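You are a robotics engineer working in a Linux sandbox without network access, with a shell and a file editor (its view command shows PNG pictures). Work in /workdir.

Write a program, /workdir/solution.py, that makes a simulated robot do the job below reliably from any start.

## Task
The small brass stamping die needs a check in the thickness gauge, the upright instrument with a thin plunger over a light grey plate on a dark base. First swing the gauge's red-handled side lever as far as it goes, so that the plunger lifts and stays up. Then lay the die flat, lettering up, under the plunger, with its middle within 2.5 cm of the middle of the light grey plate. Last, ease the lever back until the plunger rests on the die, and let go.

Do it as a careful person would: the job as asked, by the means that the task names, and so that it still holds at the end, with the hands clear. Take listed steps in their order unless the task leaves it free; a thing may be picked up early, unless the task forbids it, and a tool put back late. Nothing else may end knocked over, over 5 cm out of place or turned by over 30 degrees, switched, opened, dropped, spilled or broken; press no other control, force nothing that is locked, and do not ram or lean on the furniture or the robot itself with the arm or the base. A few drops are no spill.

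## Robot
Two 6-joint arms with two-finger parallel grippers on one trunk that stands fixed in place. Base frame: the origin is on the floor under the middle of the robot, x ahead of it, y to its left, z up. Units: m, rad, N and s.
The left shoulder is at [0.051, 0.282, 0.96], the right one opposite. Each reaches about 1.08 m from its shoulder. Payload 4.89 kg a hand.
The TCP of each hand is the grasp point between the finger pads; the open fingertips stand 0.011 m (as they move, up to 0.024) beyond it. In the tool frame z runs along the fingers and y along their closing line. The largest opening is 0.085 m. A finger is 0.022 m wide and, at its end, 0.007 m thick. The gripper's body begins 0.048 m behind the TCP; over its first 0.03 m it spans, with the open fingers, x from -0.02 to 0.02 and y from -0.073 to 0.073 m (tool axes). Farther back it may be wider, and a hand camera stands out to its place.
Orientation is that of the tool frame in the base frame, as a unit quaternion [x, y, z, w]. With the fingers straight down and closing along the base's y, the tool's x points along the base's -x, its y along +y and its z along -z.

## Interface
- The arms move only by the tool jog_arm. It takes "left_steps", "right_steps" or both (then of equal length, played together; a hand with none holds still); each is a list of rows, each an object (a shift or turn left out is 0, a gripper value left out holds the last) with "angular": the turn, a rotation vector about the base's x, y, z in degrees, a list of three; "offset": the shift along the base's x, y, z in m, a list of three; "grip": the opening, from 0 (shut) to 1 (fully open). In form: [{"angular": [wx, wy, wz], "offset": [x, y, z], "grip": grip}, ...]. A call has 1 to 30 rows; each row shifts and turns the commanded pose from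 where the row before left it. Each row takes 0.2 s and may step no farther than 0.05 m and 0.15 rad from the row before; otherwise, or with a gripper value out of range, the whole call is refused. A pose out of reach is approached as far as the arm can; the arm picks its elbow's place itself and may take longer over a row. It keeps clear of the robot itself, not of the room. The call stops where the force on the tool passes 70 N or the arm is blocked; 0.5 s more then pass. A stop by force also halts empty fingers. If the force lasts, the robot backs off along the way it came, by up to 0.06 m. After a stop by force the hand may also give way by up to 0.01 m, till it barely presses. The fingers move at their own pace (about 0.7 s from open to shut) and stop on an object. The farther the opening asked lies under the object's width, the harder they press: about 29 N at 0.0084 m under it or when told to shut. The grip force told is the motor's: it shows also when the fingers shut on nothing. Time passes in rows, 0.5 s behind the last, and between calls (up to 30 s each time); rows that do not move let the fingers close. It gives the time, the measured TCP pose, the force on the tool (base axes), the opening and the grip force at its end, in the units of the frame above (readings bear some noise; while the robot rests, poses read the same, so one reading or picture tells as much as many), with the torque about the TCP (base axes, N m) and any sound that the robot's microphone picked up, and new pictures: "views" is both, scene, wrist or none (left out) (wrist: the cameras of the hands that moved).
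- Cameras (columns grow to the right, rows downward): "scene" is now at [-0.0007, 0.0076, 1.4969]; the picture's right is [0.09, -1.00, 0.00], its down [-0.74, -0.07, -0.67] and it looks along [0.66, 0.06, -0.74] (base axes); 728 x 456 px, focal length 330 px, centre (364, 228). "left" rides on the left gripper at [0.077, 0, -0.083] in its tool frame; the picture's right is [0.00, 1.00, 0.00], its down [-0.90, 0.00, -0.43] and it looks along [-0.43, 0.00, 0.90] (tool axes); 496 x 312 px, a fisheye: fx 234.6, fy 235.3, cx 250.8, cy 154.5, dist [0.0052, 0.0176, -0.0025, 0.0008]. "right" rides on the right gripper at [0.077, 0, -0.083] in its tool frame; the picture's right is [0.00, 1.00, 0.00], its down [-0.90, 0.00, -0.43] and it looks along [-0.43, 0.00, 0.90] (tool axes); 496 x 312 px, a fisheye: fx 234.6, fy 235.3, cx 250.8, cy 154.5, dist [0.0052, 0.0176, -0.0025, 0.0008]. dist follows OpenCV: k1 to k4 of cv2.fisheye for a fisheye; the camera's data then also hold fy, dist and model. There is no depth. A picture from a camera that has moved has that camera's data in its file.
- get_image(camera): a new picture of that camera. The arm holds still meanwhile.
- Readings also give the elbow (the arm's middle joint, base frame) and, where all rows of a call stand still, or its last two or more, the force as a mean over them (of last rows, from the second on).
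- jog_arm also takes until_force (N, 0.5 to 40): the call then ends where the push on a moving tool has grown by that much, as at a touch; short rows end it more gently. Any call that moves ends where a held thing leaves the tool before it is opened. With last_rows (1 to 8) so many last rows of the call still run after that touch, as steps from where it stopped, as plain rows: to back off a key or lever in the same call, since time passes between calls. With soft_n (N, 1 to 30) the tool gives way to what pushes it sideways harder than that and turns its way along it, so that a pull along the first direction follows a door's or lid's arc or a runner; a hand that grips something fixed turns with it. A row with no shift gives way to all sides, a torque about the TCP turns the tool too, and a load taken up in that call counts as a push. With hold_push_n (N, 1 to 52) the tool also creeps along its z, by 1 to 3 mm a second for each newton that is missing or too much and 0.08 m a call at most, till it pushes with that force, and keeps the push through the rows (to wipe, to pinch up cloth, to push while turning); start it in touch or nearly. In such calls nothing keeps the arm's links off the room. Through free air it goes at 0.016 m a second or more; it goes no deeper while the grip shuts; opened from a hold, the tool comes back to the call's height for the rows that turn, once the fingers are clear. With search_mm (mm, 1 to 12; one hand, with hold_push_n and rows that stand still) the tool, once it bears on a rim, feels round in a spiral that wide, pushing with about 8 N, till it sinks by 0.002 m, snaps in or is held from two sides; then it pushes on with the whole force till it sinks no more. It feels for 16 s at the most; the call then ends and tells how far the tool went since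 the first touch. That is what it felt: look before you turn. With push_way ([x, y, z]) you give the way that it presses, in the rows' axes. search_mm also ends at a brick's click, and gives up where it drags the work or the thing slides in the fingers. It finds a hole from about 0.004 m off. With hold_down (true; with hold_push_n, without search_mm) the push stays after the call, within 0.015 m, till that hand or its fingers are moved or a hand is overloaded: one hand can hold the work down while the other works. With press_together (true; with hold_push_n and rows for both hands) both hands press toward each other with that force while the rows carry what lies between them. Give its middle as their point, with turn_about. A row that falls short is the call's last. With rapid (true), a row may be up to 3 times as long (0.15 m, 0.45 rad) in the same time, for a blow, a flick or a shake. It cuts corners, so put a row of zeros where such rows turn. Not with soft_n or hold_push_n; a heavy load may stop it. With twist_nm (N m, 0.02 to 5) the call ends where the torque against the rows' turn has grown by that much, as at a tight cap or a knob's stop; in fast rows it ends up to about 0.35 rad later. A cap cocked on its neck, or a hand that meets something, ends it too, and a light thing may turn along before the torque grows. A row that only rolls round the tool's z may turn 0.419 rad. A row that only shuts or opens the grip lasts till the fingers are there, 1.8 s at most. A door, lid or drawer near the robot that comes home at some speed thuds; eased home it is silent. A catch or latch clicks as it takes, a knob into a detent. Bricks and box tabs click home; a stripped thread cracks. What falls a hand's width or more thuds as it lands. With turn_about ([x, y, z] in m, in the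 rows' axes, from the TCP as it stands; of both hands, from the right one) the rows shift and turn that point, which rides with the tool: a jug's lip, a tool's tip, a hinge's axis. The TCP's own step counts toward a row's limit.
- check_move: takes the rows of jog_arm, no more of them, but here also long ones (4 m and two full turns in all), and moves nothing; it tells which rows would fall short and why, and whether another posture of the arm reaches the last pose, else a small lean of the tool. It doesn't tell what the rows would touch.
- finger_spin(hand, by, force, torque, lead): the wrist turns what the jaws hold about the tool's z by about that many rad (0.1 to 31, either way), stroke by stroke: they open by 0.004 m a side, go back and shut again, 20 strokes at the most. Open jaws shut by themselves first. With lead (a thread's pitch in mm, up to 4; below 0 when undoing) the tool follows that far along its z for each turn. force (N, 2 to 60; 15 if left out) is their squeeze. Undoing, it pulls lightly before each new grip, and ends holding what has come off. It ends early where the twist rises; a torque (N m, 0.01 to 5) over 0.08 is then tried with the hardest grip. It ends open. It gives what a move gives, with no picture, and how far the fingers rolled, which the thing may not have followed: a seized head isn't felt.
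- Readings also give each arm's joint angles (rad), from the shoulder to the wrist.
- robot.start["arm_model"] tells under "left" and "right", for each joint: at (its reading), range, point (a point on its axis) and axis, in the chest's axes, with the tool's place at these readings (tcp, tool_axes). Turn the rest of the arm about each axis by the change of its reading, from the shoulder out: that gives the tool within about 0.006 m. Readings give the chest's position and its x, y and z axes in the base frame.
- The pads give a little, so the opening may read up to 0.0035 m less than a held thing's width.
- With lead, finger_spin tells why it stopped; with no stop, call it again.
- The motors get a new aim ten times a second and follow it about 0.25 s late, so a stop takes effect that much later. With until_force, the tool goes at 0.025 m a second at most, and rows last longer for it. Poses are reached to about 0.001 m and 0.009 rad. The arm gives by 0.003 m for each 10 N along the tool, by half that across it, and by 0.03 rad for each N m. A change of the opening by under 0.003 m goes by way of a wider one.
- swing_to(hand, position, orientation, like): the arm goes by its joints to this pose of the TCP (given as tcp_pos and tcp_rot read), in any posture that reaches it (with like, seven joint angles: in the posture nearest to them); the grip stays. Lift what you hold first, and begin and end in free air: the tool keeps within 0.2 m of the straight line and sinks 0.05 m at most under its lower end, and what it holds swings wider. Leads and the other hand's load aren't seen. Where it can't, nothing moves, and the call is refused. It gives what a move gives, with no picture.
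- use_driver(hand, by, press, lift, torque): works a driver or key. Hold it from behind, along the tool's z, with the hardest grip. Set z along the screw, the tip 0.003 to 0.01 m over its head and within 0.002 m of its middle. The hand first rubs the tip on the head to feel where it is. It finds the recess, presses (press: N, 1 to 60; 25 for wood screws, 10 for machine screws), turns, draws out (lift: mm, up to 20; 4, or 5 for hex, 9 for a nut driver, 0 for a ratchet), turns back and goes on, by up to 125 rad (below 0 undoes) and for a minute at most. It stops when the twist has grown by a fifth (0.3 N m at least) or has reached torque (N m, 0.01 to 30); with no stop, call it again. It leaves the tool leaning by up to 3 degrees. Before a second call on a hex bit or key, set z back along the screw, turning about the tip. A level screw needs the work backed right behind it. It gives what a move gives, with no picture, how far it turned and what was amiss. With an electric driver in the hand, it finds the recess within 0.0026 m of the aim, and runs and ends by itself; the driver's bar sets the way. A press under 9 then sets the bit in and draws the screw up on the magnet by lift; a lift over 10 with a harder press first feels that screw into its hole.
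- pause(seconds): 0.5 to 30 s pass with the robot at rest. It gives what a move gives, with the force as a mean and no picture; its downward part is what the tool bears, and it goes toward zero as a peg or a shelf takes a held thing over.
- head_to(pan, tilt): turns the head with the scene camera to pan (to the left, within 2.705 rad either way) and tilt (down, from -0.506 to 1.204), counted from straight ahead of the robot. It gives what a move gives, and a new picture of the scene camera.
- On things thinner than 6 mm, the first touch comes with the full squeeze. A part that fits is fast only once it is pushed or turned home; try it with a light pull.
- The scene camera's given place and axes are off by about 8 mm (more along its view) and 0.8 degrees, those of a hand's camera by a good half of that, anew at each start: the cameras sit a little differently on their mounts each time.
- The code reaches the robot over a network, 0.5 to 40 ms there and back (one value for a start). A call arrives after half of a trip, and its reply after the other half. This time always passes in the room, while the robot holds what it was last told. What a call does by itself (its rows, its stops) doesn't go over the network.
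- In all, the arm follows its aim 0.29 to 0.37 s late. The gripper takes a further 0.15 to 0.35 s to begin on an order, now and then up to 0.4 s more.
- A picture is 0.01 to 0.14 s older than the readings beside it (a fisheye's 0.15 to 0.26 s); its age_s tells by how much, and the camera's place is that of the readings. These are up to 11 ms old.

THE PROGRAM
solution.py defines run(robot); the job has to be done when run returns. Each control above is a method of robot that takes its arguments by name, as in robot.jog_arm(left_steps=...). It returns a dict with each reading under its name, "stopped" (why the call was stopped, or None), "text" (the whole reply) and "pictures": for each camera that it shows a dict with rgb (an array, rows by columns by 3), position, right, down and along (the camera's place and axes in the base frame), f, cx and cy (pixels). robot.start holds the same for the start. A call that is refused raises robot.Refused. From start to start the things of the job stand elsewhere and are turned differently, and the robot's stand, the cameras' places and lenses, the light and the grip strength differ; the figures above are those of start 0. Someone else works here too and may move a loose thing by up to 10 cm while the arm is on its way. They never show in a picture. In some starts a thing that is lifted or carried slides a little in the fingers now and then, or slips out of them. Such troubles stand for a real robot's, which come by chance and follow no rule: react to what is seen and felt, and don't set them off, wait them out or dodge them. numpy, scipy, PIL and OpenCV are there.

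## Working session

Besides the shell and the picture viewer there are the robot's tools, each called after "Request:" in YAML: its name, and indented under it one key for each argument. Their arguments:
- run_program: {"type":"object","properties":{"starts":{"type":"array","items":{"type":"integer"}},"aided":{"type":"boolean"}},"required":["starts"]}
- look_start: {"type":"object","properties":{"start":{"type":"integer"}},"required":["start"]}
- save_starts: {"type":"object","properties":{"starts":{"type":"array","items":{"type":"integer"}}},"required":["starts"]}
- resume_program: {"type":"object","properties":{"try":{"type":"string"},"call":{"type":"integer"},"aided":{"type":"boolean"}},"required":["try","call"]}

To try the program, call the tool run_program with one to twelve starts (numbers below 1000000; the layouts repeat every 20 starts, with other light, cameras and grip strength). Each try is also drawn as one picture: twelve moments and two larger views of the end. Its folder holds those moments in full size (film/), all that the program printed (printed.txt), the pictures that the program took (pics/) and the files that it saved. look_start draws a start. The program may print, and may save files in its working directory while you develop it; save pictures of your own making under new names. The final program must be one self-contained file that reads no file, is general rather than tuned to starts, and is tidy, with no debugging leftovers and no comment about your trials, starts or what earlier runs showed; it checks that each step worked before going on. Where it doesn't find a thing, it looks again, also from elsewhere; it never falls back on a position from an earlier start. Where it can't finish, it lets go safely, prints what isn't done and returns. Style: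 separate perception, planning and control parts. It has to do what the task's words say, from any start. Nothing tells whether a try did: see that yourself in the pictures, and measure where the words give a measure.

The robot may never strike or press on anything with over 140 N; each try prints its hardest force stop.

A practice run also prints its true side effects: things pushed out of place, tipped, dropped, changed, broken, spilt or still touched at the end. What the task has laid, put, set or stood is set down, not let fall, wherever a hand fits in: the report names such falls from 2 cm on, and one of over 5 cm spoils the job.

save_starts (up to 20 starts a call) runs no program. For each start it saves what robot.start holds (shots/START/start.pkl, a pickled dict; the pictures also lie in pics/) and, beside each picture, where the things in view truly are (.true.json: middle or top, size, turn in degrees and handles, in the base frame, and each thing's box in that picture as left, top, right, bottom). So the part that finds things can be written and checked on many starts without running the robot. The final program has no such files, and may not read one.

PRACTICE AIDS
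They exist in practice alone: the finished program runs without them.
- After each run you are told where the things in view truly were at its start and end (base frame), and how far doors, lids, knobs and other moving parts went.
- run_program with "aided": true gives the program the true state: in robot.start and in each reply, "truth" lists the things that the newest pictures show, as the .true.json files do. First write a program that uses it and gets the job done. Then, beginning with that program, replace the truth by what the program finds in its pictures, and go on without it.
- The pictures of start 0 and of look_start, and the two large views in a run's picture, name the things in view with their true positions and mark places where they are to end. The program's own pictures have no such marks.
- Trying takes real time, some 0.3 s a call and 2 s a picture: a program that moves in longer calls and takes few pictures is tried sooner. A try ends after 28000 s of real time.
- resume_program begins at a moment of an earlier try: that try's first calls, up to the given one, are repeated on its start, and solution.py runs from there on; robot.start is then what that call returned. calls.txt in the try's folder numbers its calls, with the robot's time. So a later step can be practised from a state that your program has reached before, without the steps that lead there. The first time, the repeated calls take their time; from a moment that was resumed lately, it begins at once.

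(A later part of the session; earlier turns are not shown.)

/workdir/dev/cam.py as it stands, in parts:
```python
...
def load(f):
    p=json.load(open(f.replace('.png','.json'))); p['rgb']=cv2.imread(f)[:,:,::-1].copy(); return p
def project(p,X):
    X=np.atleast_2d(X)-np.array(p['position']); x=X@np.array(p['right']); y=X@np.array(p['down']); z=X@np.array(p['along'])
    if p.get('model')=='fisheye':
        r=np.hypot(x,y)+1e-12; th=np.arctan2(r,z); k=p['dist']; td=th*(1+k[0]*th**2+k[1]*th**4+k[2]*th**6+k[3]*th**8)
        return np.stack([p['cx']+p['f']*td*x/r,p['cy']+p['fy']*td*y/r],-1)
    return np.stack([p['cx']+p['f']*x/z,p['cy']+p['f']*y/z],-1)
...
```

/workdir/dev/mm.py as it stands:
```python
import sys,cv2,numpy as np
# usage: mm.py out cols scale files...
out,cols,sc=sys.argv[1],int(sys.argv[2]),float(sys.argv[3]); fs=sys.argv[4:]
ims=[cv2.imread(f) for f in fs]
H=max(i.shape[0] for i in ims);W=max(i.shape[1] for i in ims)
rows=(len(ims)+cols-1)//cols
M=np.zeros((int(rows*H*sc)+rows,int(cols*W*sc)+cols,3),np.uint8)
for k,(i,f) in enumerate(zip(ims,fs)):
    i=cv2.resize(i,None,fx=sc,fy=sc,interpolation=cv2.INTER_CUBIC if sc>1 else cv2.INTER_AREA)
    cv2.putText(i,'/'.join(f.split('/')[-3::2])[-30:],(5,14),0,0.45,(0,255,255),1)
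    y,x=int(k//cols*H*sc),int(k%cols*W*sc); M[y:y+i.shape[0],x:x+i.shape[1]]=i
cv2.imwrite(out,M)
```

Request:
run_program:
  starts: [0,2,3,5,7,8,9,10,11,14,17,18]
  aided: true

```text
start 0: the program ran to its end; ended at 26 s after 16 calls; force stops 0; side effects: none; picture: runs/004_start0/film.png
truly, at the start (base frame, m): thickness gauge lifting lever middle [0.8, 0.099, 1.0], turned to -0.0 degrees (shut 0.0, open 60.0); brass die middle [0.468, 0.313, 0.808], turned -90.0 degrees; thickness gauge anvil top [0.805, 0.18, 0.838], turned -90.0 degrees
truly, at the end (base frame, m): thickness gauge lifting lever middle [0.8, 0.099, 1.0], turned to -0.0 degrees (shut 0.0, open 60.0); brass die middle [0.468, 0.313, 0.808], turned -90.0 degrees; thickness gauge anvil top [0.805, 0.18, 0.838], turned -90.0 degrees; thickness gauge power switch middle [0.777, 0.18, 0.99], turned to 0.0 degrees (shut 0.0, open 90.0); thickness gauge foot middle [0.825, 0.18, 0.893], slid to -0.0 (shut 0.0, open 0.04)
truly, parts that move: thickness gauge lifting lever turns from 0 (shut) to 60 (open) degrees: -0 at the start, -0 to -0 on the way, -0 at the end; thickness gauge power switch turns from 0 (shut) to 90 (open) degrees: 0 at the start, 0 to 0 on the way, 0 at the end; thickness gauge foot slides from 0 (shut) to 40 (open) mm: -0 at the start, -0 to -0 on the way, -0 at the end; counting scale power switch turns from 0 (shut) to 90 (open) degrees: 0 at the start, 0 to 0 on the way, 0 at the end
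left [0.605 0.15  1.118] [0.6063, 0.1497, 1.1186] None [0.267, 0.126, 0.0, 1.583, 1.958, 1.641, 0.26] F [0.1, 1.2, 0.3] 0.0851 6.1
left [0.605 0.18  1.038] [0.6043, 0.1797, 1.0382] None [0.265, 0.101, 0.0, 2.135, 3.002, 1.756, -1.384] F [0.5, 0.3, 0.5] 0.0851 9.9
left [0.605 0.15  1.068] [0.6052, 0.1495, 1.0677] None [0.278, 0.122, 0.0, 1.758, 2.213, 1.667, 0.26] F [-0.7, 0.1, -0.2] 0.0851 13.7
left [0.605 0.16  1.038] [0.6048, 0.1605, 1.0377] None [0.309, 0.127, 0.0, 2.108, 3.0, 1.791, 1.798] F [0.3, 0.3, 1.0] 0.0851 17.6
left [0.696 0.077 1.04 ] [0.6955, 0.0765, 1.0399] None [0.431, 0.457, 0.0, 1.854, 3.311, 1.943, 1.798] F [0.3, -0.4, 0.4] 0.0511 19.6
left [0.605 0.18  1.088] [0.6054, 0.1806, 1.0879] None [0.201, 0.133, 0.0, 1.623, 1.929, 1.604, 0.197] F [-0.2, 1.0, -0.5] 0.0851 23.6
left [0.438 0.313 1.008] [0.4367, 0.313, 1.008] None [-0.075, -0.25, 0.0, 2.136, 1.885, 1.567, -0.077] F [-0.3, -0.2, -0.5] 0.0851 26.1
{'stopped': None, 'text': 'every row is in reach', 'every row is in reach': '', 'pictures': {}}
{'stopped': None, 'text': 'every row is in reach', 'every row is in reach': '', 'pictures': {}}

start 2: the program ran to its end; ended at 26 s after 16 calls; force stops 0; side effects: none; picture: runs/004_start2/film.png
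truly, at the start (base frame, m): thickness gauge lifting lever middle [0.75, 0.099, 1.0], turned to -0.0 degrees (shut 0.0, open 60.0); brass die middle [0.602, 0.166, 0.808], turned -90.0 degrees; thickness gauge anvil top [0.755, 0.18, 0.838], turned -90.0 degrees; thickness gauge power switch middle [0.727, 0.18, 0.99], turned to 0.0 degrees (shut 0.0, open 90.0); board coupon middle [0.455, -0.172, 0.801], turned -93.0 degrees
truly, at the end (base frame, m): thickness gauge lifting lever middle [0.75, 0.099, 1.0], turned to -0.0 degrees (shut 0.0, open 60.0); brass die middle [0.602, 0.166, 0.808], turned -90.0 degrees; thickness gauge anvil top [0.755, 0.18, 0.838], turned -90.0 degrees; thickness gauge power switch middle [0.727, 0.18, 0.99], turned to 0.0 degrees (shut 0.0, open 90.0); thickness gauge foot middle [0.775, 0.18, 0.893], slid to -0.0 (shut 0.0, open 0.04); board coupon middle [0.555, -0.172, 0.801], turned -92.0 degrees; board coupon middle [0.655, -0.172, 0.801], turned -90.0 degrees; board coupon middle [0.455, -0.172, 0.801], turned -93.0 degrees
truly, parts that move: thickness gauge lifting lever turns from 0 (shut) to 60 (open) degrees: -0 at the start, -0 to -0 on the way, -0 at the end; thickness gauge power switch turns from 0 (shut) to 90 (open) degrees: 0 at the start, 0 to 0 on the way, 0 at the end; thickness gauge foot slides from 0 (shut) to 40 (open) mm: -0 at the start, -0 to -0 on the way, -0 at the end; counting scale power switch turns from 0 (shut) to 90 (open) degrees: 0 at the start, 0 to 0 on the way, 0 at the end
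left [0.555 0.15  1.118] [0.5543, 0.1508, 1.1186] None [0.293, 0.016, 0.0, 1.702, 1.967, 1.648, 0.279] F [0.4, -0.3, -0.6] 0.0852 5.7
left [0.555 0.18  1.038] [0.5562, 0.1781, 1.0375] None [0.302, 0.01, 0.0, 2.238, 3.012, 1.784, -1.347] F [-0.3, -0.8, 0.2] 0.0852 9.6
left [0.555 0.15  1.068] [0.5542, 0.1504, 1.067] None [0.302, 0.016, 0.0, 1.876, 2.225, 1.67, 0.286] F [-0.5, -0.2, -0.6] 0.0852 13.5
left [0.555 0.16  1.038] [0.5561, 0.1592, 1.0385] None [0.349, 0.035, 0.0, 2.21, 3.004, 1.813, 1.813] F [0.1, 0.0, 0.1] 0.0852 17.4
left [0.646 0.077 1.04 ] [0.6458, 0.0762, 1.0408] None [0.476, 0.382, 0.0, 1.965, 3.337, 1.983, 1.827] F [-0.3, 0.1, -0.2] 0.0512 19.5
left [0.555 0.18  1.088] [0.5551, 0.1806, 1.0884] None [0.216, 0.026, 0.0, 1.737, 1.932, 1.597, 0.215] F [0.1, -0.2, 0.5] 0.0851 23.6
left [0.572 0.166 1.008] [0.5716, 0.1659, 1.0069] None [0.225, 0.202, 0.0, 1.696, 1.895, 1.573, 0.227] F [-1.0, -0.2, -0.3] 0.0851 25.5
{'stopped': None, 'text': 'every row is in reach', 'every row is in reach': '', 'pictures': {}}
{'stopped': None, 'text': 'every row is in reach', 'every row is in reach': '', 'pictures': {}}

start 3: the program ran to its end; ended at 25 s after 16 calls; force stops 0; side effects: none; picture: runs/004_start3/film.png
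truly, at the start (base frame, m): thickness gauge lifting lever middle [0.6, 0.099, 1.0], turned to -0.0 degrees (shut 0.0, open 60.0); brass die middle [0.421, 0.191, 0.808], turned -90.0 degrees; thickness gauge anvil top [0.605, 0.18, 0.838], turned -90.0 degrees; thickness gauge power switch middle [0.577, 0.18, 0.99], turned to 0.0 degrees (shut 0.0, open 90.0)
truly, at the end (base frame, m): thickness gauge lifting lever middle [0.6, 0.099, 1.0], turned to -0.0 degrees (shut 0.0, open 60.0); brass die middle [0.421, 0.191, 0.808], turned -90.0 degrees; thickness gauge anvil top [0.605, 0.18, 0.838], turned -90.0 degrees; thickness gauge power switch middle [0.577, 0.18, 0.99], turned to 0.0 degrees (shut 0.0, open 90.0); thickness gauge foot middle [0.625, 0.18, 0.893], slid to -0.0 (shut 0.0, open 0.04); board coupon middle [0.405, -0.166, 0.801], turned -92.0 degrees; board coupon middle [0.305, -0.166, 0.801], turned -93.0 degrees; board coupon middle [0.505, -0.166, 0.801], turned -90.0 degrees; counting scale tare button middle [0.517, -0.4, 0.86], slid to -0.0 (shut 0.0, open 0.005); star bow middle [0.32, -0.436, 0.813], turned -123.0 degrees; star bow middle [0.32, -0.508, 0.813], turned -14.0 degrees; star bow middle [0.39, -0.436, 0.813], turned -161.0 degrees; counting scale mode switch middle [0.54, -0.5, 0.863], turned to 0.0 degrees (shut 0.0, open 90.0); star bow middle [0.39, -0.508, 0.813], turned -161.0 degrees; star bow middle [0.32, -0.364, 0.813], turned -40.0 degrees; parts tray middle [0.355, -0.4, 0.815], turned -90.0 degrees
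truly, parts that move: thickness gauge lifting lever turns from 0 (shut) to 60 (open) degrees: -0 at the start, -0 to -0 on the way, -0 at the end; thickness gauge power switch turns from 0 (shut) to 90 (open) degrees: 0 at the start, 0 to 0 on the way, 0 at the end; counting scale tare button slides from 0 (shut) to 5 (open) mm: -0 at the start, -0 to -0 on the way, -0 at the end; counting scale mode switch turns from 0 (shut) to 90 (open) degrees: 0 at the start, 0 to 0 on the way, 0 at the end; thickness gauge foot slides from 0 (shut) to 40 (open) mm: -0 at the start, -0 to -0 on the way, -0 at the end; counting scale power switch turns from 0 (shut) to 90 (open) degrees: 0 at the start, 0 to 0 on the way, 0 at the end
left [0.405 0.15  1.118] [0.4057, 0.1513, 1.1178] None [0.41, -0.288, 0.0, 1.96, 1.913, 1.676, 0.401] F [0.2, 0.0, -0.7] 0.0851 5.8
left [0.405 0.18  1.038] [0.4037, 0.1784, 1.0386] None [0.48, -0.325, 0.0, 2.489, 2.892, 1.901, -1.222] F [0.4, 0.3, 0.0] 0.0851 9.6
left [0.405 0.15  1.068] [0.4039, 0.15, 1.069] None [0.436, -0.293, 0.0, 2.128, 2.154, 1.712, 0.414] F [-0.1, -0.2, 0.3] 0.0851 13.5
left [0.405 0.16  1.038] [0.4059, 0.1599, 1.0373] None [0.534, -0.271, 0.0, 2.456, 2.894, 1.934, 1.963] F [0.1, 0.7, 0.2] 0.0851 17.4
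left [0.496 0.077 1.04 ] [0.4945, 0.0769, 1.0408] None [0.658, 0.176, 0.0, 2.26, 3.379, 2.131, 1.939] F [0.0, -0.7, 0.2] 0.0512 19.4
left [0.405 0.18  1.088] [0.4065, 0.1816, 1.0891] None [0.309, -0.293, 0.0, 2.005, 1.873, 1.62, 0.304] F [-0.8, -1.1, 0.5] 0.0851 23.5
left [0.391 0.191 1.008] [0.389, 0.1914, 1.0076] None [0.269, -0.223, 0.0, 2.117, 1.897, 1.576, 0.269] F [-0.1, -0.3, 0.5] 0.0851 25.4
{'stopped': None, 'text': 'every row is in reach', 'every row is in reach': '', 'pictures': {}}
{'stopped': None, 'text': 'every row is in reach', 'every row is in reach': '', 'pictures': {}}

start 5: the program ran to its end; ended at 26 s after 16 calls; force stops 0; side effects: none; picture: runs/004_start5/film.png
truly, at the start (base frame, m): thickness gauge lifting lever middle [1.0, 0.098, 1.0], turned to -0.0 degrees (shut 0.0, open 60.0); brass die middle [0.685, 0.049, 0.808], turned -90.0 degrees; thickness gauge anvil top [1.005, 0.18, 0.838], turned -90.0 degrees
truly, at the end (base frame, m): brass die middle [0.685, 0.049, 0.808], turned -90.0 degrees; thickness gauge anvil top [1.005, 0.18, 0.838], turned -90.0 degrees; board coupon middle [0.774, -0.05, 0.801], turned -93.0 degrees; board coupon middle [0.874, -0.05, 0.801], turned -92.0 degrees; board coupon middle [0.974, -0.05, 0.801], turned -90.0 degrees; star bow middle [0.72, -0.292, 0.813], turned -20.0 degrees; thickness gauge foot middle [1.025, 0.18, 0.893], slid to -0.0 (shut 0.0, open 0.04); star bow middle [0.79, -0.292, 0.813], turned -95.0 degrees
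truly, parts that move: thickness gauge lifting lever turns from 0 (shut) to 60 (open) degrees: -0 at the start, -0 to -0 on the way, -0 at the end; thickness gauge power switch turns from 0 (shut) to 90 (open) degrees: 0 at the start, 0 to 0 on the way, 0 at the end; thickness gauge foot slides from 0 (shut) to 40 (open) mm: -0 at the start, -0 to -0 on the way, -0 at the end; counting scale power switch turns from 0 (shut) to 90 (open) degrees: 0 at the start, 0 to 0 on the way, 0 at the end
left [0.805 0.15  1.118] [0.8048, 0.1495, 1.1162] None [0.194, 0.578, 0.0, 0.972, 1.81, 1.623, 0.19] F [0.0, 0.0, -0.2] 0.0851 5.9
left [0.805 0.18  1.038] [0.8049, 0.1806, 1.0395] None [0.18, 0.482, 0.0, 1.616, 2.88, 1.703, -1.447] F [-0.4, -0.4, -0.5] 0.0851 9.8
left [0.805 0.15  1.068] [0.8046, 0.1482, 1.0682] None [0.201, 0.546, 0.0, 1.182, 2.073, 1.635, 0.19] F [-0.2, -0.1, 0.8] 0.0851 13.7
left [0.805 0.16  1.038] [0.8054, 0.1619, 1.0386] None [0.209, 0.497, 0.0, 1.588, 2.861, 1.721, 1.719] F [0.0, -0.6, -0.2] 0.0851 17.5
left [0.896 0.077 1.04 ] [0.8959, 0.0773, 1.0404] None [0.311, 0.791, 0.0, 1.265, 3.084, 1.836, 1.733] F [-0.8, 0.5, -0.2] 0.0513 19.6
left [0.805 0.18  1.088] [0.8044, 0.1778, 1.088] None [0.152, 0.602, 0.0, 0.972, 1.747, 1.599, 0.154] F [0.3, 1.0, -0.6] 0.0852 23.6
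left [0.655 0.049 1.008] [0.6522, 0.0504, 1.0068] None [0.367, 0.496, 0.0, 1.295, 1.792, 1.574, 0.363] F [0.3, 0.0, 0.2] 0.0852 26.1
{'stopped': None, 'text': 'every row is in reach', 'every row is in reach': '', 'pictures': {}}
{'stopped': None, 'text': 'every row is in reach', 'every row is in reach': '', 'pictures': {}}

start 7: the program ran to its end; ended at 26 s after 16 calls; force stops 0; side effects: none; picture: runs/004_start7/film.png
truly, at the start (base frame, m): thickness gauge lifting lever middle [0.8, 0.099, 1.0], turned to -0.0 degrees (shut 0.0, open 60.0); brass die middle [0.621, 0.361, 0.808], turned -90.0 degrees; thickness gauge anvil top [0.805, 0.18, 0.838], turned -90.0 degrees; thickness gauge power switch middle [0.777, 0.18, 0.99], turned to 0.0 degrees (shut 0.0, open 90.0)
truly, at the end (base frame, m): thickness gauge lifting lever middle [0.8, 0.099, 1.0], turned to -0.0 degrees (shut 0.0, open 60.0); brass die middle [0.621, 0.361, 0.808], turned -90.0 degrees; thickness gauge anvil top [0.805, 0.18, 0.838], turned -90.0 degrees; thickness gauge power switch middle [0.777, 0.18, 0.99], turned to 0.0 degrees (shut 0.0, open 90.0); thickness gauge foot middle [0.825, 0.18, 0.893], slid to -0.0 (shut 0.0, open 0.04); moisture meter power switch middle [0.47, 0.735, 0.843], turned to 0.0 degrees (shut 0.0, open 90.0)
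truly, parts that move: thickness gauge lifting lever turns from 0 (shut) to 60 (open) degrees: -0 at the start, -0 to -0 on the way, -0 at the end; thickness gauge power switch turns from 0 (shut) to 90 (open) degrees: 0 at the start, 0 to 0 on the way, 0 at the end; thickness gauge foot slides from 0 (shut) to 40 (open) mm: -0 at the start, -0 to -0 on the way, -0 at the end; counting scale power switch turns from 0 (shut) to 90 (open) degrees: 0 at the start, 0 to 0 on the way, 0 at the end; moisture meter power switch turns from 0 (shut) to 90 (open) degrees: 0 at the start, 0 to 0 on the way, 0 at the end
left [0.605 0.15  1.118] [0.6055, 0.1487, 1.1171] None [0.267, 0.126, 0.0, 1.585, 1.96, 1.639, 0.262] F [-0.8, -0.1, 0.2] 0.0851 6.0
left [0.605 0.18  1.038] [0.6053, 0.1808, 1.0394] None [0.262, 0.101, 0.0, 2.136, 3.007, 1.752, -1.389] F [0.6, -0.4, 0.3] 0.0851 9.9
left [0.605 0.15  1.068] [0.6051, 0.1496, 1.0675] None [0.274, 0.119, 0.0, 1.763, 2.22, 1.66, 0.258] F [0.4, -0.5, 0.0] 0.0851 13.7
left [0.605 0.16  1.038] [0.6053, 0.1603, 1.0375] None [0.307, 0.127, 0.0, 2.107, 2.993, 1.785, 1.791] F [0.3, 0.1, 1.1] 0.0851 17.6
left [0.696 0.077 1.04 ] [0.6953, 0.0772, 1.0396] None [0.429, 0.456, 0.0, 1.857, 3.314, 1.939, 1.801] F [0.0, -0.2, 0.5] 0.051 19.7
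left [0.605 0.18  1.088] [0.6043, 0.1792, 1.089] None [0.204, 0.136, 0.0, 1.616, 1.918, 1.606, 0.202] F [0.0, -0.5, -0.3] 0.0852 23.8
left [0.591 0.361 1.008] [0.5912, 0.3612, 1.0077] None [-0.143, 0.113, 0.0, 1.803, 1.918, 1.571, -0.147] F [-0.4, 0.4, -0.5] 0.0852 26.1
{'stopped': None, 'text': 'every row is in reach', 'every row is in reach': '', 'pictures': {}}
{'stopped': None, 'text': 'every row is in reach', 'every row is in reach': '', 'pictures': {}}

start 8: the program ran to its end; ended at 26 s after 16 calls; force stops 0; side effects: none; picture: runs/004_start8/film.png
truly, at the start (base frame, m): thickness gauge lifting lever middle [0.6, 0.099, 1.0], turned to -0.0 degrees (shut 0.0, open 60.0); brass die middle [0.296, 0.256, 0.808], turned -90.0 degrees; thickness gauge anvil top [0.605, 0.18, 0.838], turned -90.0 degrees; thickness gauge power switch middle [0.577, 0.18, 0.99], turned to 0.0 degrees (shut 0.0, open 90.0); thickness gauge foot middle [0.625, 0.18, 0.893], slid to -0.0 (shut 0.0, open 0.04)
truly, at the end (base frame, m): thickness gauge lifting lever middle [0.6, 0.099, 1.0], turned to -0.0 degrees (shut 0.0, open 60.0); brass die middle [0.296, 0.256, 0.808], turned -90.0 degrees; thickness gauge anvil top [0.605, 0.18, 0.838], turned -90.0 degrees; thickness gauge power switch middle [0.577, 0.18, 0.99], turned to 0.0 degrees (shut 0.0, open 90.0); thickness gauge foot middle [0.625, 0.18, 0.893], slid to -0.0 (shut 0.0, open 0.04); board coupon middle [0.305, -0.101, 0.801], turned -93.0 degrees; board coupon middle [0.405, -0.101, 0.801], turned -92.0 degrees; counting scale tare button middle [0.517, -0.4, 0.86], slid to -0.0 (shut 0.0, open 0.005); star bow middle [0.32, -0.436, 0.813], turned -123.0 degrees;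 star bow middle [0.32, -0.508, 0.813], turned -14.0 degrees; star bow middle [0.39, -0.436, 0.813], turned -161.0 degrees; counting scale mode switch middle [0.54, -0.5, 0.863], turned to 0.0 degrees (shut 0.0, open 90.0); star bow middle [0.39, -0.508, 0.813], turned -161.0 degrees; star bow middle [0.32, -0.364, 0.813], turned -40.0 degrees; parts tray middle [0.355, -0.4, 0.815], turned -90.0 degrees; star bow middle [0.39, -0.364, 0.813], turned -55.0 degrees
truly, parts that move: thickness gauge lifting lever turns from 0 (shut) to 60 (open) degrees: -0 at the start, -0 to -0 on the way, -0 at the end; thickness gauge power switch turns from 0 (shut) to 90 (open) degrees: 0 at the start, 0 to 0 on the way, 0 at the end; thickness gauge foot slides from 0 (shut) to 40 (open) mm: -0 at the start, -0 to -0 on the way, -0 at the end; counting scale tare button slides from 0 (shut) to 5 (open) mm: -0 at the start, -0 to -0 on the way, -0 at the end; counting scale mode switch turns from 0 (shut) to 90 (open) degrees: 0 at the start, 0 to 0 on the way, 0 at the end; counting scale power switch turns from 0 (shut) to 90 (open) degrees: 0 at the start, 0 to 0 on the way, 0 at the end
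left [0.405 0.15  1.118] [0.4051, 0.1509, 1.115] None [0.408, -0.288, 0.0, 1.967, 1.922, 1.67, 0.393] F [0.2, -0.2, 0.3] 0.0851 5.7
left [0.405 0.18  1.038] [0.4051, 0.1782, 1.0417] None [0.485, -0.321, 0.0, 2.484, 2.894, 1.911, -1.213] F [0.3, -0.6, 0.0] 0.0851 9.6
left [0.405 0.15  1.068] [0.4045, 0.1501, 1.0678] None [0.435, -0.293, 0.0, 2.131, 2.159, 1.712, 0.407] F [-0.3, 0.1, -0.4] 0.0851 13.4
left [0.405 0.16  1.038] [0.4049, 0.1602, 1.0367] None [0.539, -0.269, 0.0, 2.459, 2.902, 1.944, 1.969] F [-0.3, -0.1, -0.2] 0.0851 17.3
left [0.496 0.077 1.04 ] [0.4956, 0.0782, 1.038] None [0.654, 0.18, 0.0, 2.26, 3.377, 2.128, 1.944] F [0.0, 0.5, -0.1] 0.0517 19.4
left [0.405 0.18  1.088] [0.4041, 0.1796, 1.0904] None [0.318, -0.297, 0.0, 2.005, 1.871, 1.623, 0.307] F [-0.2, -0.4, 0.4] 0.0851 23.4
left [0.266 0.256 1.008] [0.2668, 0.2565, 1.0086] None [0.136, -0.667, 0.0, 2.349, 1.684, 1.573, 0.136] F [0.9, -0.9, 0.2] 0.0851 25.7
{'stopped': None, 'text': "left hand would fall short: row 1, 2 (row 1: the arm would meet the robot's body; short by 0.052 m and 0.873 rad; another posture of the arm reaches the last pose)", 'left hand would fall short': "row 1, 2 (row 1: the arm would meet the robot's body; short by 0.052 m and 0.873 rad; another posture of the arm reaches the last pose)", 'pictures': {}}
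{'stopped': None, 'text': 'every row is in reach', 'every row is in reach': '', 'pictures': {}}

start 9: the program ran to its end; ended at 26 s after 16 calls; force stops 0; side effects: none; picture: runs/004_start9/film.png
truly, at the start (base frame, m): thickness gauge lifting lever middle [0.9, 0.098, 1.0], turned to -0.0 degrees (shut 0.0, open 60.0); brass die middle [0.746, 0.345, 0.808], turned -90.0 degrees; thickness gauge anvil top [0.905, 0.18, 0.838], turned -90.0 degrees
truly, at the end (base frame, m): thickness gauge lifting lever middle [0.9, 0.098, 1.0], turned to -0.0 degrees (shut 0.0, open 60.0); brass die middle [0.746, 0.345, 0.808], turned -90.0 degrees; thickness gauge anvil top [0.905, 0.18, 0.838], turned -90.0 degrees; thickness gauge power switch middle [0.877, 0.18, 0.99], turned to 0.0 degrees (shut 0.0, open 90.0); thickness gauge foot middle [0.925, 0.18, 0.893], slid to -0.0 (shut 0.0, open 0.04); board coupon middle [0.704, -0.05, 0.801], turned -93.0 degrees; moisture meter power switch middle [0.57, 0.735, 0.843], turned to 0.0 degrees (shut 0.0, open 90.0)
truly, parts that move: thickness gauge lifting lever turns from 0 (shut) to 60 (open) degrees: -0 at the start, -0 to -0 on the way, -0 at the end; thickness gauge power switch turns from 0 (shut) to 90 (open) degrees: 0 at the start, 0 to 0 on the way, 0 at the end; thickness gauge foot slides from 0 (shut) to 40 (open) mm: -0 at the start, -0 to -0 on the way, -0 at the end; counting scale power switch turns from 0 (shut) to 90 (open) degrees: 0 at the start, 0 to 0 on the way, 0 at the end; moisture meter power switch turns from 0 (shut) to 90 (open) degrees: 0 at the start, 0 to 0 on the way, 0 at the end
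left [0.705 0.15  1.118] [0.7051, 0.1489, 1.1183] None [0.225, 0.339, 0.0, 1.319, 1.915, 1.628, 0.22] F [-0.2, 0.4, -0.7] 0.0851 5.9
left [0.705 0.18  1.038] [0.7047, 0.1808, 1.0373] None [0.215, 0.295, 0.0, 1.897, 2.967, 1.724, -1.421] F [-0.2, 1.1, -0.2] 0.0851 9.8
left [0.705 0.15  1.068] [0.7046, 0.1505, 1.0687] None [0.232, 0.326, 0.0, 1.499, 2.162, 1.651, 0.216] F [0.0, 0.7, -0.7] 0.0851 13.8
left [0.705 0.16  1.038] [0.7046, 0.1585, 1.0371] None [0.255, 0.316, 0.0, 1.869, 2.955, 1.751, 1.758] F [0.2, -0.5, -0.2] 0.0851 17.8
left [0.796 0.077 1.04 ] [0.7955, 0.078, 1.0392] None [0.363, 0.614, 0.0, 1.59, 3.218, 1.887, 1.754] F [0.5, 0.0, 0.1] 0.0511 19.9
left [0.705 0.18  1.088] [0.7048, 0.1797, 1.0891] None [0.169, 0.356, 0.0, 1.335, 1.859, 1.597, 0.171] F [0.3, 0.4, -1.1] 0.085 24.1
left [0.716 0.345 1.008] [0.7162, 0.3454, 1.0078] None [-0.089, 0.405, 0.0, 1.428, 1.836, 1.574, -0.089] F [-1.1, -0.6, -0.3] 0.085 26.4
{'stopped': None, 'text': 'every row is in reach', 'every row is in reach': '', 'pictures': {}}
{'stopped': None, 'text': 'every row is in reach', 'every row is in reach': '', 'pictures': {}}

start 10: the program ran to its end; ended at 25 s after 16 calls; force stops 0; side effects: none; picture: runs/004_start10/film.png
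truly, at the start (base frame, m): thickness gauge lifting lever middle [0.65, 0.149, 1.0], turned to -0.0 degrees (shut 0.0, open 60.0); brass die middle [0.52, 0.2, 0.808], turned -90.0 degrees; thickness gauge anvil top [0.655, 0.23, 0.838], turned -90.0 degrees; thickness gauge power switch middle [0.627, 0.23, 0.99], turned to 0.0 degrees (shut 0.0, open 90.0)
truly, at the end (base frame, m): thickness gauge lifting lever middle [0.65, 0.149, 1.0], turned to -0.0 degrees (shut 0.0, open 60.0); brass die middle [0.52, 0.2, 0.808], turned -90.0 degrees; thickness gauge anvil top [0.655, 0.23, 0.838], turned -90.0 degrees; thickness gauge power switch middle [0.627, 0.23, 0.99], turned to 0.0 degrees (shut 0.0, open 90.0); thickness gauge foot middle [0.675, 0.23, 0.893], slid to -0.0 (shut 0.0, open 0.04); board coupon middle [0.445, 0.0, 0.801], turned -93.0 degrees; board coupon middle [0.545, 0.0, 0.801], turned -92.0 degrees; board coupon middle [0.645, 0.0, 0.801], turned -90.0 degrees; star bow middle [0.37, -0.458, 0.813], turned -14.0 degrees; star bow middle [0.37, -0.386, 0.813], turned -123.0 degrees; star bow middle [0.44, -0.458, 0.813], turned -161.0 degrees
truly, parts that move: thickness gauge lifting lever turns from 0 (shut) to 60 (open) degrees: -0 at the start, -0 to -0 on the way, -0 at the end; thickness gauge power switch turns from 0 (shut) to 90 (open) degrees: 0 at the start, 0 to 0 on the way, 0 at the end; thickness gauge foot slides from 0 (shut) to 40 (open) mm: -0 at the start, -0 to -0 on the way, -0 at the end; counting scale power switch turns from 0 (shut) to 90 (open) degrees: 0 at the start, 0 to 0 on the way, 0 at the end
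left [0.455 0.2   1.118] [0.4534, 0.2001, 1.1179] None [0.244, -0.267, 0.0, 1.95, 1.936, 1.635, 0.237] F [0.5, 0.0, -0.9] 0.0851 5.7
left [0.455 0.23  1.038] [0.4567, 0.2306, 1.0393] None [0.227, -0.314, 0.0, 2.492, 2.951, 1.731, -1.41] F [-0.1, 0.1, 0.1] 0.0851 9.6
left [0.455 0.2   1.068] [0.4551, 0.1986, 1.0684] None [0.26, -0.269, 0.0, 2.117, 2.185, 1.66, 0.246] F [-1.2, 0.0, -0.8] 0.0851 13.4
left [0.455 0.21  1.038] [0.4551, 0.2109, 1.0376] None [0.3, -0.271, 0.0, 2.473, 2.971, 1.782, 1.785] F [-0.3, 0.1, -0.2] 0.0851 17.4
left [0.546 0.127 1.04 ] [0.547, 0.1251, 1.0403] None [0.482, 0.18, 0.0, 2.262, 3.435, 1.988, 1.829] F [-0.2, -0.2, -0.1] 0.0512 19.5
left [0.455 0.23  1.088] [0.4539, 0.2313, 1.0876] None [0.148, -0.258, 0.0, 1.984, 1.892, 1.595, 0.145] F [-0.7, -0.5, 0.5] 0.0851 23.6
left [0.49  0.2   1.008] [0.49, 0.2002, 1.008] None [0.19, -0.01, 0.0, 1.934, 1.925, 1.571, 0.19] F [-0.3, -0.7, -0.2] 0.0851 25.5
{'stopped': None, 'text': 'every row is in reach', 'every row is in reach': '', 'pictures': {}}
{'stopped': None, 'text': 'every row is in reach', 'every row is in reach': '', 'pictures': {}}

start 11: the program ran to its end; ended at 26 s after 16 calls; force stops 0; side effects: none; picture: runs/004_start11/film.png
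truly, at the start (base frame, m): thickness gauge lifting lever middle [0.7, 0.299, 1.0], turned to -0.0 degrees (shut 0.0, open 60.0); brass die middle [0.347, 0.264, 0.808], turned -90.0 degrees; thickness gauge anvil top [0.705, 0.38, 0.838], turned -90.0 degrees; thickness gauge power switch middle [0.677, 0.38, 0.99], turned to 0.0 degrees (shut 0.0, open 90.0); star bow middle [0.42, -0.092, 0.813], turned -20.0 degrees; board coupon middle [0.405, 0.037, 0.801], turned -93.0 degrees; star bow middle [0.49, -0.092, 0.813], turned -95.0 degrees; star bow middle [0.42, -0.164, 0.813], turned -40.0 degrees
truly, at the end (base frame, m): thickness gauge lifting lever middle [0.7, 0.299, 1.0], turned to -0.0 degrees (shut 0.0, open 60.0); brass die middle [0.347, 0.264, 0.808], turned -90.0 degrees; thickness gauge anvil top [0.705, 0.38, 0.838], turned -90.0 degrees; board coupon middle [0.405, 0.037, 0.801], turned -93.0 degrees; board coupon middle [0.505, 0.037, 0.801], turned -92.0 degrees; thickness gauge power switch middle [0.677, 0.38, 0.99], turned to 0.0 degrees (shut 0.0, open 90.0); star bow middle [0.42, -0.092, 0.813], turned -20.0 degrees; board coupon middle [0.605, 0.037, 0.801], turned -90.0 degrees; thickness gauge foot middle [0.725, 0.38, 0.893], slid to -0.0 (shut 0.0, open 0.04); star bow middle [0.49, -0.092, 0.813], turned -95.0 degrees
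truly, parts that move: thickness gauge lifting lever turns from 0 (shut) to 60 (open) degrees: -0 at the start, -0 to -0 on the way, -0 at the end; thickness gauge power switch turns from 0 (shut) to 90 (open) degrees: 0 at the start, 0 to 0 on the way, 0 at the end; thickness gauge foot slides from 0 (shut) to 40 (open) mm: -0 at the start, -0 to -0 on the way, -0 at the end; counting scale power switch turns from 0 (shut) to 90 (open) degrees: 0 at the start, 0 to 0 on the way, 0 at the end
left [0.505 0.35  1.118] [0.5046, 0.3495, 1.1194] None [-0.169, -0.29, 0.0, 1.962, 1.927, 1.527, -0.164] F [0.3, 0.6, 0.4] 0.0854 5.7
left [0.505 0.38  1.038] [0.5046, 0.3797, 1.0364] None [-0.36, -0.384, 0.0, 2.534, 2.901, 1.319, -1.833] F [-0.5, -0.6, -0.1] 0.0854 9.5
left [0.505 0.35  1.068] [0.5045, 0.3496, 1.0674] None [-0.182, -0.309, 0.0, 2.149, 2.187, 1.508, -0.169] F [0.4, 0.2, -0.3] 0.0854 13.4
left [0.505 0.36  1.038] [0.5048, 0.3601, 1.0384] None [-0.286, -0.37, 0.0, 2.522, 2.909, 1.367, 1.367] F [1.0, 0.5, -0.8] 0.0854 17.2
left [0.596 0.277 1.04 ] [0.5968, 0.2787, 1.0384] None [0.026, 0.098, 0.0, 2.388, 3.536, 1.597, 1.58] F [0.1, -0.4, -0.5] 0.051 19.3
left [0.505 0.38  1.088] [0.5035, 0.3786, 1.0878] None [-0.236, -0.248, 0.0, 1.979, 1.899, 1.531, -0.234] F [0.0, -0.2, -1.1] 0.0851 23.3
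left [0.317 0.264 1.008] [0.3168, 0.2654, 1.0108] None [0.082, -0.536, 0.0, 2.293, 1.761, 1.574, 0.084] F [-0.3, -0.2, 0.5] 0.0851 25.7
{'stopped': None, 'text': 'every row is in reach', 'every row is in reach': '', 'pictures': {}}
{'stopped': None, 'text': 'every row is in reach', 'every row is in reach': '', 'pictures': {}}

start 14: the program ran to its end; ended at 26 s after 16 calls; force stops 0; side effects: none; picture: runs/004_start14/film.png
truly, at the start (base frame, m): thickness gauge lifting lever middle [0.8, 0.099, 1.0], turned to -0.0 degrees (shut 0.0, open 60.0); brass die middle [0.656, 0.054, 0.808], turned -90.0 degrees; thickness gauge anvil top [0.805, 0.18, 0.838], turned -90.0 degrees
truly, at the end (base frame, m): thickness gauge lifting lever middle [0.8, 0.099, 1.0], turned to -0.0 degrees (shut 0.0, open 60.0); brass die middle [0.656, 0.054, 0.808], turned -90.0 degrees; thickness gauge anvil top [0.805, 0.18, 0.838], turned -90.0 degrees; thickness gauge power switch middle [0.777, 0.18, 0.99], turned to 0.0 degrees (shut 0.0, open 90.0); board coupon middle [0.605, -0.098, 0.801], turned -92.0 degrees; thickness gauge foot middle [0.825, 0.18, 0.893], slid to -0.0 (shut 0.0, open 0.04); board coupon middle [0.705, -0.098, 0.801], turned -90.0 degrees; board coupon middle [0.505, -0.098, 0.801], turned -93.0 degrees; star bow middle [0.59, -0.292, 0.813], turned -95.0 degrees; counting scale power switch middle [0.74, -0.3, 0.863], turned to 0.0 degrees (shut 0.0, open 90.0); star bow middle [0.52, -0.292, 0.813], turned -20.0 degrees
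truly, parts that move: thickness gauge lifting lever turns from 0 (shut) to 60 (open) degrees: -0 at the start, -0 to -0 on the way, -0 at the end; thickness gauge power switch turns from 0 (shut) to 90 (open) degrees: 0 at the start, 0 to 0 on the way, 0 at the end; thickness gauge foot slides from 0 (shut) to 40 (open) mm: -0 at the start, -0 to -0 on the way, -0 at the end; counting scale power switch turns from 0 (shut) to 90 (open) degrees: 0 at the start, 0 to 0 on the way, 0 at the end
left [0.605 0.15  1.118] [0.6042, 0.1495, 1.1177] None [0.267, 0.12, 0.0, 1.592, 1.965, 1.639, 0.258] F [-0.1, 0.3, 0.4] 0.0853 5.8
left [0.605 0.18  1.038] [0.6059, 0.1797, 1.0392] None [0.265, 0.105, 0.0, 2.133, 3.005, 1.761, -1.382] F [-0.5, 0.8, 0.0] 0.0853 9.8
left [0.605 0.15  1.068] [0.6042, 0.1504, 1.0674] None [0.276, 0.117, 0.0, 1.766, 2.22, 1.663, 0.26] F [0.0, 0.0, 0.3] 0.0853 13.7
left [0.605 0.16  1.038] [0.6059, 0.1589, 1.0373] None [0.311, 0.131, 0.0, 2.105, 2.995, 1.787, 1.792] F [0.0, -0.7, 0.0] 0.0853 17.7
left [0.696 0.077 1.04 ] [0.6957, 0.0768, 1.0405] None [0.431, 0.457, 0.0, 1.854, 3.314, 1.943, 1.801] F [-0.3, -0.3, 0.0] 0.051 19.8
left [0.605 0.18  1.088] [0.6042, 0.1808, 1.0881] None [0.199, 0.134, 0.0, 1.62, 1.92, 1.6, 0.192] F [0.1, -0.3, -0.7] 0.0851 24.0
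left [0.626 0.054 1.008] [0.6267, 0.0541, 1.0079] None [0.375, 0.442, 0.0, 1.372, 1.81, 1.576, 0.379] F [-0.2, -0.1, 0.3] 0.0851 26.1
{'stopped': None, 'text': 'every row is in reach', 'every row is in reach': '', 'pictures': {}}
{'stopped': None, 'text': 'every row is in reach', 'every row is in reach': '', 'pictures': {}}

start 17: the program ran to its end; ended at 26 s after 16 calls; force stops 0; side effects: none; picture: runs/004_start17/film.png
truly, at the start (base frame, m): thickness gauge lifting lever middle [0.7, 0.099, 1.0], turned to -0.0 degrees (shut 0.0, open 60.0); brass die middle [0.494, -0.035, 0.808], turned -90.0 degrees; thickness gauge anvil top [0.705, 0.18, 0.838], turned -90.0 degrees; board coupon middle [0.505, -0.165, 0.801], turned -92.0 degrees; board coupon middle [0.405, -0.165, 0.801], turned -93.0 degrees; thickness gauge power switch middle [0.677, 0.18, 0.99], turned to 0.0 degrees (shut 0.0, open 90.0); counting scale power switch middle [0.64, -0.3, 0.863], turned to 0.0 degrees (shut 0.0, open 90.0); star bow middle [0.42, -0.292, 0.813], turned -20.0 degrees; star bow middle [0.49, -0.292, 0.813], turned -95.0 degrees
truly, at the end (base frame, m): thickness gauge lifting lever middle [0.7, 0.099, 1.0], turned to -0.0 degrees (shut 0.0, open 60.0); brass die middle [0.494, -0.035, 0.808], turned -90.0 degrees; thickness gauge anvil top [0.705, 0.18, 0.838], turned -90.0 degrees; board coupon middle [0.505, -0.165, 0.801], turned -92.0 degrees; board coupon middle [0.405, -0.165, 0.801], turned -93.0 degrees; board coupon middle [0.605, -0.165, 0.801], turned -90.0 degrees; thickness gauge power switch middle [0.677, 0.18, 0.99], turned to 0.0 degrees (shut 0.0, open 90.0); star bow middle [0.49, -0.292, 0.813],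 turned -95.0 degrees; star bow middle [0.42, -0.292, 0.813], turned -20.0 degrees; counting scale power switch middle [0.64, -0.3, 0.863], turned to 0.0 degrees (shut 0.0, open 90.0); thickness gauge foot middle [0.725, 0.18, 0.893], slid to -0.0 (shut 0.0, open 0.04); star bow middle [0.49, -0.364, 0.813], turned -55.0 degrees; star bow middle [0.42, -0.364, 0.813], turned -40.0 degrees; parts tray middle [0.455, -0.4, 0.815], turned -90.0 degrees; counting scale tare button middle [0.617, -0.4, 0.86], slid to -0.0 (shut 0.0, open 0.005); star bow middle [0.49, -0.436, 0.813], turned -161.0 degrees
truly, parts that move: thickness gauge lifting lever turns from 0 (shut) to 60 (open) degrees: -0 at the start, -0 to -0 on the way, -0 at the end; thickness gauge power switch turns from 0 (shut) to 90 (open) degrees: 0 at the start, 0 to 0 on the way, 0 at the end; counting scale power switch turns from 0 (shut) to 90 (open) degrees: 0 at the start, 0 to 0 on the way, 0 at the end; thickness gauge foot slides from 0 (shut) to 40 (open) mm: -0 at the start, -0 to -0 on the way, -0 at the end; counting scale tare button slides from 0 (shut) to 5 (open) mm: -0 at the start, -0 to -0 on the way, -0 at the end
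left [0.505 0.15  1.118] [0.5049, 0.1525, 1.1188] None [0.319, -0.089, 0.0, 1.801, 1.958, 1.653, 0.309] F [-0.6, 0.0, -0.9] 0.0851 5.6
left [0.505 0.18  1.038] [0.5058, 0.1772, 1.0372] None [0.351, -0.093, 0.0, 2.33, 2.988, 1.817, -1.316] F [0.1, -0.1, -0.1] 0.0851 9.4
left [0.505 0.15  1.068] [0.5036, 0.1499, 1.0682] None [0.344, -0.087, 0.0, 1.97, 2.217, 1.691, 0.325] F [0.0, -0.4, 0.3] 0.0851 13.3
left [0.505 0.16  1.038] [0.5054, 0.1595, 1.0386] None [0.396, -0.066, 0.0, 2.307, 2.993, 1.845, 1.857] F [0.1, -0.4, 0.8] 0.0851 17.2
left [0.596 0.077 1.04 ] [0.5961, 0.078, 1.0405] None [0.522, 0.311, 0.0, 2.077, 3.368, 2.018, 1.855] F [0.9, 0.8, 0.7] 0.0514 19.2
left [0.505 0.18  1.088] [0.5054, 0.1796, 1.0884] None [0.248, -0.079, 0.0, 1.838, 1.927, 1.613, 0.243] F [-0.4, 0.2, 0.2] 0.085 23.3
left [ 0.464 -0.035  1.008] [0.4624, -0.0352, 1.0086] None [0.627, 0.283, 0.0, 1.593, 1.878, 1.574, 0.628] F [-0.4, -0.3, -0.3] 0.085 25.8
{'stopped': None, 'text': 'every row is in reach', 'every row is in reach': '', 'pictures': {}}
{'stopped': None, 'text': 'every row is in reach', 'every row is in reach': '', 'pictures': {}}

start 18: the program ran to its end; ended at 26 s after 16 calls; force stops 0; side effects: none; picture: runs/004_start18/film.png
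truly, at the start (base frame, m): thickness gauge lifting lever middle [0.7, 0.199, 1.0], turned to -0.0 degrees (shut 0.0, open 60.0); brass die middle [0.511, 0.086, 0.808], turned -90.0 degrees; thickness gauge anvil top [0.705, 0.28, 0.838], turned -90.0 degrees; thickness gauge power switch middle [0.677, 0.28, 0.99], turned to 0.0 degrees (shut 0.0, open 90.0); counting scale power switch middle [0.64, -0.2, 0.863], turned to 0.0 degrees (shut 0.0, open 90.0); star bow middle [0.49, -0.192, 0.813], turned -95.0 degrees; star bow middle [0.42, -0.192, 0.813], turned -20.0 degrees; board coupon middle [0.505, -0.051, 0.801], turned -92.0 degrees; board coupon middle [0.405, -0.051, 0.801], turned -93.0 degrees; star bow middle [0.49, -0.264, 0.813], turned -55.0 degrees; star bow middle [0.42, -0.264, 0.813], turned -40.0 degrees; board coupon middle [0.605, -0.051, 0.801], turned -90.0 degrees; counting scale tare button middle [0.617, -0.3, 0.86], slid to -0.0 (shut 0.0, open 0.005); parts tray middle [0.455, -0.3, 0.815], turned -90.0 degrees
truly, at the end (base frame, m): thickness gauge lifting lever middle [0.7, 0.199, 1.0], turned to -0.0 degrees (shut 0.0, open 60.0); brass die middle [0.511, 0.086, 0.808], turned -90.0 degrees; thickness gauge anvil top [0.705, 0.28, 0.838], turned -90.0 degrees; board coupon middle [0.505, -0.051, 0.801], turned -92.0 degrees; board coupon middle [0.405, -0.051, 0.801], turned -93.0 degrees; thickness gauge power switch middle [0.677, 0.28, 0.99], turned to 0.0 degrees (shut 0.0, open 90.0); board coupon middle [0.605, -0.051, 0.801], turned -90.0 degrees; thickness gauge foot middle [0.725, 0.28, 0.893], slid to -0.0 (shut 0.0, open 0.04); star bow middle [0.49, -0.192, 0.813], turned -95.0 degrees; star bow middle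 [0.42, -0.192, 0.813], turned -20.0 degrees; counting scale power switch middle [0.64, -0.2, 0.863], turned to 0.0 degrees (shut 0.0, open 90.0); star bow middle [0.49, -0.264, 0.813], turned -55.0 degrees; star bow middle [0.42, -0.264, 0.813], turned -40.0 degrees; counting scale tare button middle [0.617, -0.3, 0.86], slid to -0.0 (shut 0.0, open 0.005); parts tray middle [0.455, -0.3, 0.815], turned -90.0 degrees; star bow middle [0.42, -0.408, 0.813], turned -14.0 degrees
truly, parts that move: thickness gauge lifting lever turns from 0 (shut) to 60 (open) degrees: -0 at the start, -0 to -0 on the way, -0 at the end; thickness gauge power switch turns from 0 (shut) to 90 (open) degrees: 0 at the start, 0 to 0 on the way, 0 at the end; counting scale power switch turns from 0 (shut) to 90 (open) degrees: 0 at the start, 0 to 0 on the way, 0 at the end; counting scale tare button slides from 0 (shut) to 5 (open) mm: -0 at the start, -0 to -0 on the way, -0 at the end; thickness gauge foot slides from 0 (shut) to 40 (open) mm: -0 at the start, -0 to -0 on the way, -0 at the end
left [0.505 0.25  1.118] [0.5034, 0.2495, 1.1174] None [0.094, -0.213, 0.0, 1.911, 1.957, 1.597, 0.087] F [-0.2, 0.5, -0.3] 0.0852 5.7
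left [0.505 0.28  1.038] [0.5054, 0.28, 1.0385] None [0.023, -0.262, 0.0, 2.464, 2.988, 1.59, -1.548] F [0.1, 0.4, 0.2] 0.0852 9.6
left [0.505 0.25  1.068] [0.5068, 0.2503, 1.0691] None [0.093, -0.218, 0.0, 2.082, 2.217, 1.599, 0.091] F [-0.4, 0.3, 0.4] 0.0852 13.4
left [0.505 0.26  1.038] [0.505, 0.2595, 1.0376] None [0.093, -0.23, 0.0, 2.443, 2.993, 1.635, 1.637] F [1.0, -0.5, 0.4] 0.0852 17.3
left [0.596 0.177 1.04 ] [0.5969, 0.1773, 1.0392] None [0.307, 0.201, 0.0, 2.253, 3.484, 1.841, 1.726] F [-0.5, -0.4, -0.3] 0.0512 19.3
left [0.505 0.28  1.088] [0.5026, 0.2794, 1.0892] None [0.017, -0.192, 0.0, 1.934, 1.913, 1.576, 0.012] F [0.4, 0.6, 0.6] 0.0854 23.4
left [0.481 0.086 1.008] [0.4825, 0.0858, 1.0073] None [0.417, 0.124, 0.0, 1.792, 1.916, 1.569, 0.422] F [0.2, 0.2, -1.0] 0.0854 25.8
{'stopped': None, 'text': 'every row is in reach', 'every row is in reach': '', 'pictures': {}}
{'stopped': None, 'text': 'every row is in reach', 'every row is in reach': '', 'pictures': {}}
```

Request:
save_starts:
  starts: [20,21,22,23,24,25,26,27,28,29,30,31,32,33,34,35,36,37,38,39]

```text
shots/20: start.pkl, pics/000_scene.true.json, pics/000_right.true.json, pics/000_left.true.json
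shots/21: start.pkl, pics/000_scene.true.json, pics/000_right.true.json, pics/000_left.true.json
shots/22: start.pkl, pics/000_scene.true.json, pics/000_right.true.json, pics/000_left.true.json
shots/23: start.pkl, pics/000_scene.true.json, pics/000_right.true.json, pics/000_left.true.json
shots/24: start.pkl, pics/000_scene.true.json, pics/000_right.true.json, pics/000_left.true.json
shots/25: start.pkl, pics/000_scene.true.json, pics/000_right.true.json, pics/000_left.true.json
shots/26: start.pkl, pics/000_scene.true.json, pics/000_right.true.json, pics/000_left.true.json
shots/27: start.pkl, pics/000_scene.true.json, pics/000_right.true.json, pics/000_left.true.json
shots/28: start.pkl, pics/000_scene.true.json, pics/000_right.true.json, pics/000_left.true.json
shots/29: start.pkl, pics/000_scene.true.json, pics/000_right.true.json, pics/000_left.true.json
shots/30: start.pkl, pics/000_scene.true.json, pics/000_right.true.json, pics/000_left.true.json
shots/31: start.pkl, pics/000_scene.true.json, pics/000_right.true.json, pics/000_left.true.json
shots/32: start.pkl, pics/000_scene.true.json, pics/000_right.true.json, pics/000_left.true.json
shots/33: start.pkl, pics/000_scene.true.json, pics/000_right.true.json, pics/000_left.true.json
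shots/34: start.pkl, pics/000_scene.true.json, pics/000_right.true.json, pics/000_left.true.json
shots/35: start.pkl, pics/000_scene.true.json, pics/000_right.true.json, pics/000_left.true.json
shots/36: start.pkl, pics/000_scene.true.json, pics/000_right.true.json, pics/000_left.true.json
shots/37: start.pkl, pics/000_scene.true.json, pics/000_right.true.json, pics/000_left.true.json
shots/38: start.pkl, pics/000_scene.true.json, pics/000_right.true.json, pics/000_left.true.json
shots/39: start.pkl, pics/000_scene.true.json, pics/000_right.true.json, pics/000_left.true.json
```

```bash
cd /workdir; cat > dev/data.py <<'E'
import pickle, json, numpy as np, glob
def truth(s):
    T={}
    for c in ('left','right','scene'):
        for t in json.load(open(f'/workdir/shots/{s%20}/pics/000_{c}.true.json'))['things']: T[t['name']]=t
    return np.array(T['thickness gauge anvil']['top']),np.array(T['brass die']['centre'])
def start(s): return pickle.load(open(f'/workdir/shots/{s}/start.pkl','rb'))
RUNS=[0,2,3,5,7,8,9,10,11,14,17,18]
def log(s): return pickle.load(open(f'/workdir/runs/004_start{s}/log.pkl','rb'))
E
cat > dev/col.py <<'E'
import sys; sys.path.insert(0,'dev')
from cam import *; from data import *
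def bal(rgb):
    f=rgb.astype(np.float32); v=f.mean(2); s=(f.max(2)-f.min(2))/(v+1)
    m=(s<0.3)&(v>np.percentile(v,55)); w=np.median(f[m],0); return f/w,w
pts={'label':[-.0155,-.033,.15],'handle':[-.047,-.1,.168],'base':[-.075,0.03,-.008],'plate':[-.02,.03,0],'disp':[-.018,0,.222],'table':[-.13,-.13,-.038]}
S={k:[] for k in list(pts)+['die','w']}
def add(p,A,D):
    b,w=bal(cv2.GaussianBlur(p['rgb'],(0,0),0.7)); S['w'].append(w/255)
    for k,X in [(k,A+v) for k,v in pts.items()]+[('die',D+[0,0,.008])]:
        u,v=np.round(project(p,X)[0]).astype(int)
        if 0<=u<b.shape[1] and 0<=v<b.shape[0] and (v<195 or 'dist' not in p or 200<u<300 or k=='die'): S[k].append(b[v,u])
for s in range(40):
    A,D=truth(s); add(start(s)['pictures']['scene'],A,D)
for s in RUNS:
    A,D=truth(s)
    for c,p,st,t in log(s): add(p,A,D)
np.set_printoptions(precision=2,suppress=True)
for k,v in S.items():
    v=np.array(v,np.float32); h=cv2.cvtColor(v[None],cv2.COLOR_RGB2HSV)[0]; h[:,0]=(h[:,0]+180)%360-180
    print(k,len(v),*[n+str(np.percentile(h[:,i],[0,5,20,50,80,95,100])) for i,n in enumerate('HSV')])
E
python3 dev/col.py; python3 dev/mm.py dev/a.png 4 0.8 $(for s in 7 8 11 14; do ls runs/004_start$s/pics/*_left.png | sed -n '2p;3p;5p;7p'; done)
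```

```text
label 100 H[ 7.38 31.69 45.56 47.8  48.91 49.36 49.79] S[0.04 0.12 0.66 0.77 0.86 0.9  0.92] V[0.62 0.78 0.89 1.04 1.12 1.17 1.23]
handle 64 H[-168.16   -0.25    0.37    1.95    2.54    9.02   38.46] S[0.01 0.06 0.35 0.69 0.76 0.8  0.82] V[0.31 0.51 0.81 0.99 1.14 1.27 1.31]
base 93 H[-155.38 -152.19 -146.51 -141.92 -135.23 -129.41 -125.65] S[0.04 0.09 0.1  0.11 0.13 0.14 0.17] V[0.23 0.27 0.3  0.34 0.37 0.4  0.46]
plate 92 H[-178.27 -173.48 -155.68  143.87  164.89  177.12  180.  ] S[0.   0.01 0.02 0.02 0.03 0.04 0.04] V[0.35 0.49 0.52 0.55 0.57 0.61 0.63]
disp 88 H[ 37.8   92.06 122.99 131.44 136.4  140.84 143.67] S[0.04 0.07 0.07 0.09 0.09 0.1  0.17] V[0.2  0.51 0.75 0.87 0.91 0.99 1.02]
table 110 H[-177.06 -123.19  -16.87   29.34   63.43  104.31  172.51] S[0.   0.   0.01 0.01 0.02 0.75 0.8 ] V[0.24 0.57 0.85 0.92 0.99 1.01 1.11]
die 90 H[-117.35   37.42   40.07   40.74   41.64   42.58  102.84] S[0.02 0.13 0.69 0.75 0.78 0.8  0.84] V[0.18 0.29 0.53 0.6  0.67 0.74 1.32]
w 112 H[ 49.41  63.65  70.91  83.54 118.67 135.33 162.  ] S[0.03 0.05 0.06 0.07 0.08 0.1  0.11] V[0.48 0.52 0.56 0.6  0.64 0.7  0.75]
```

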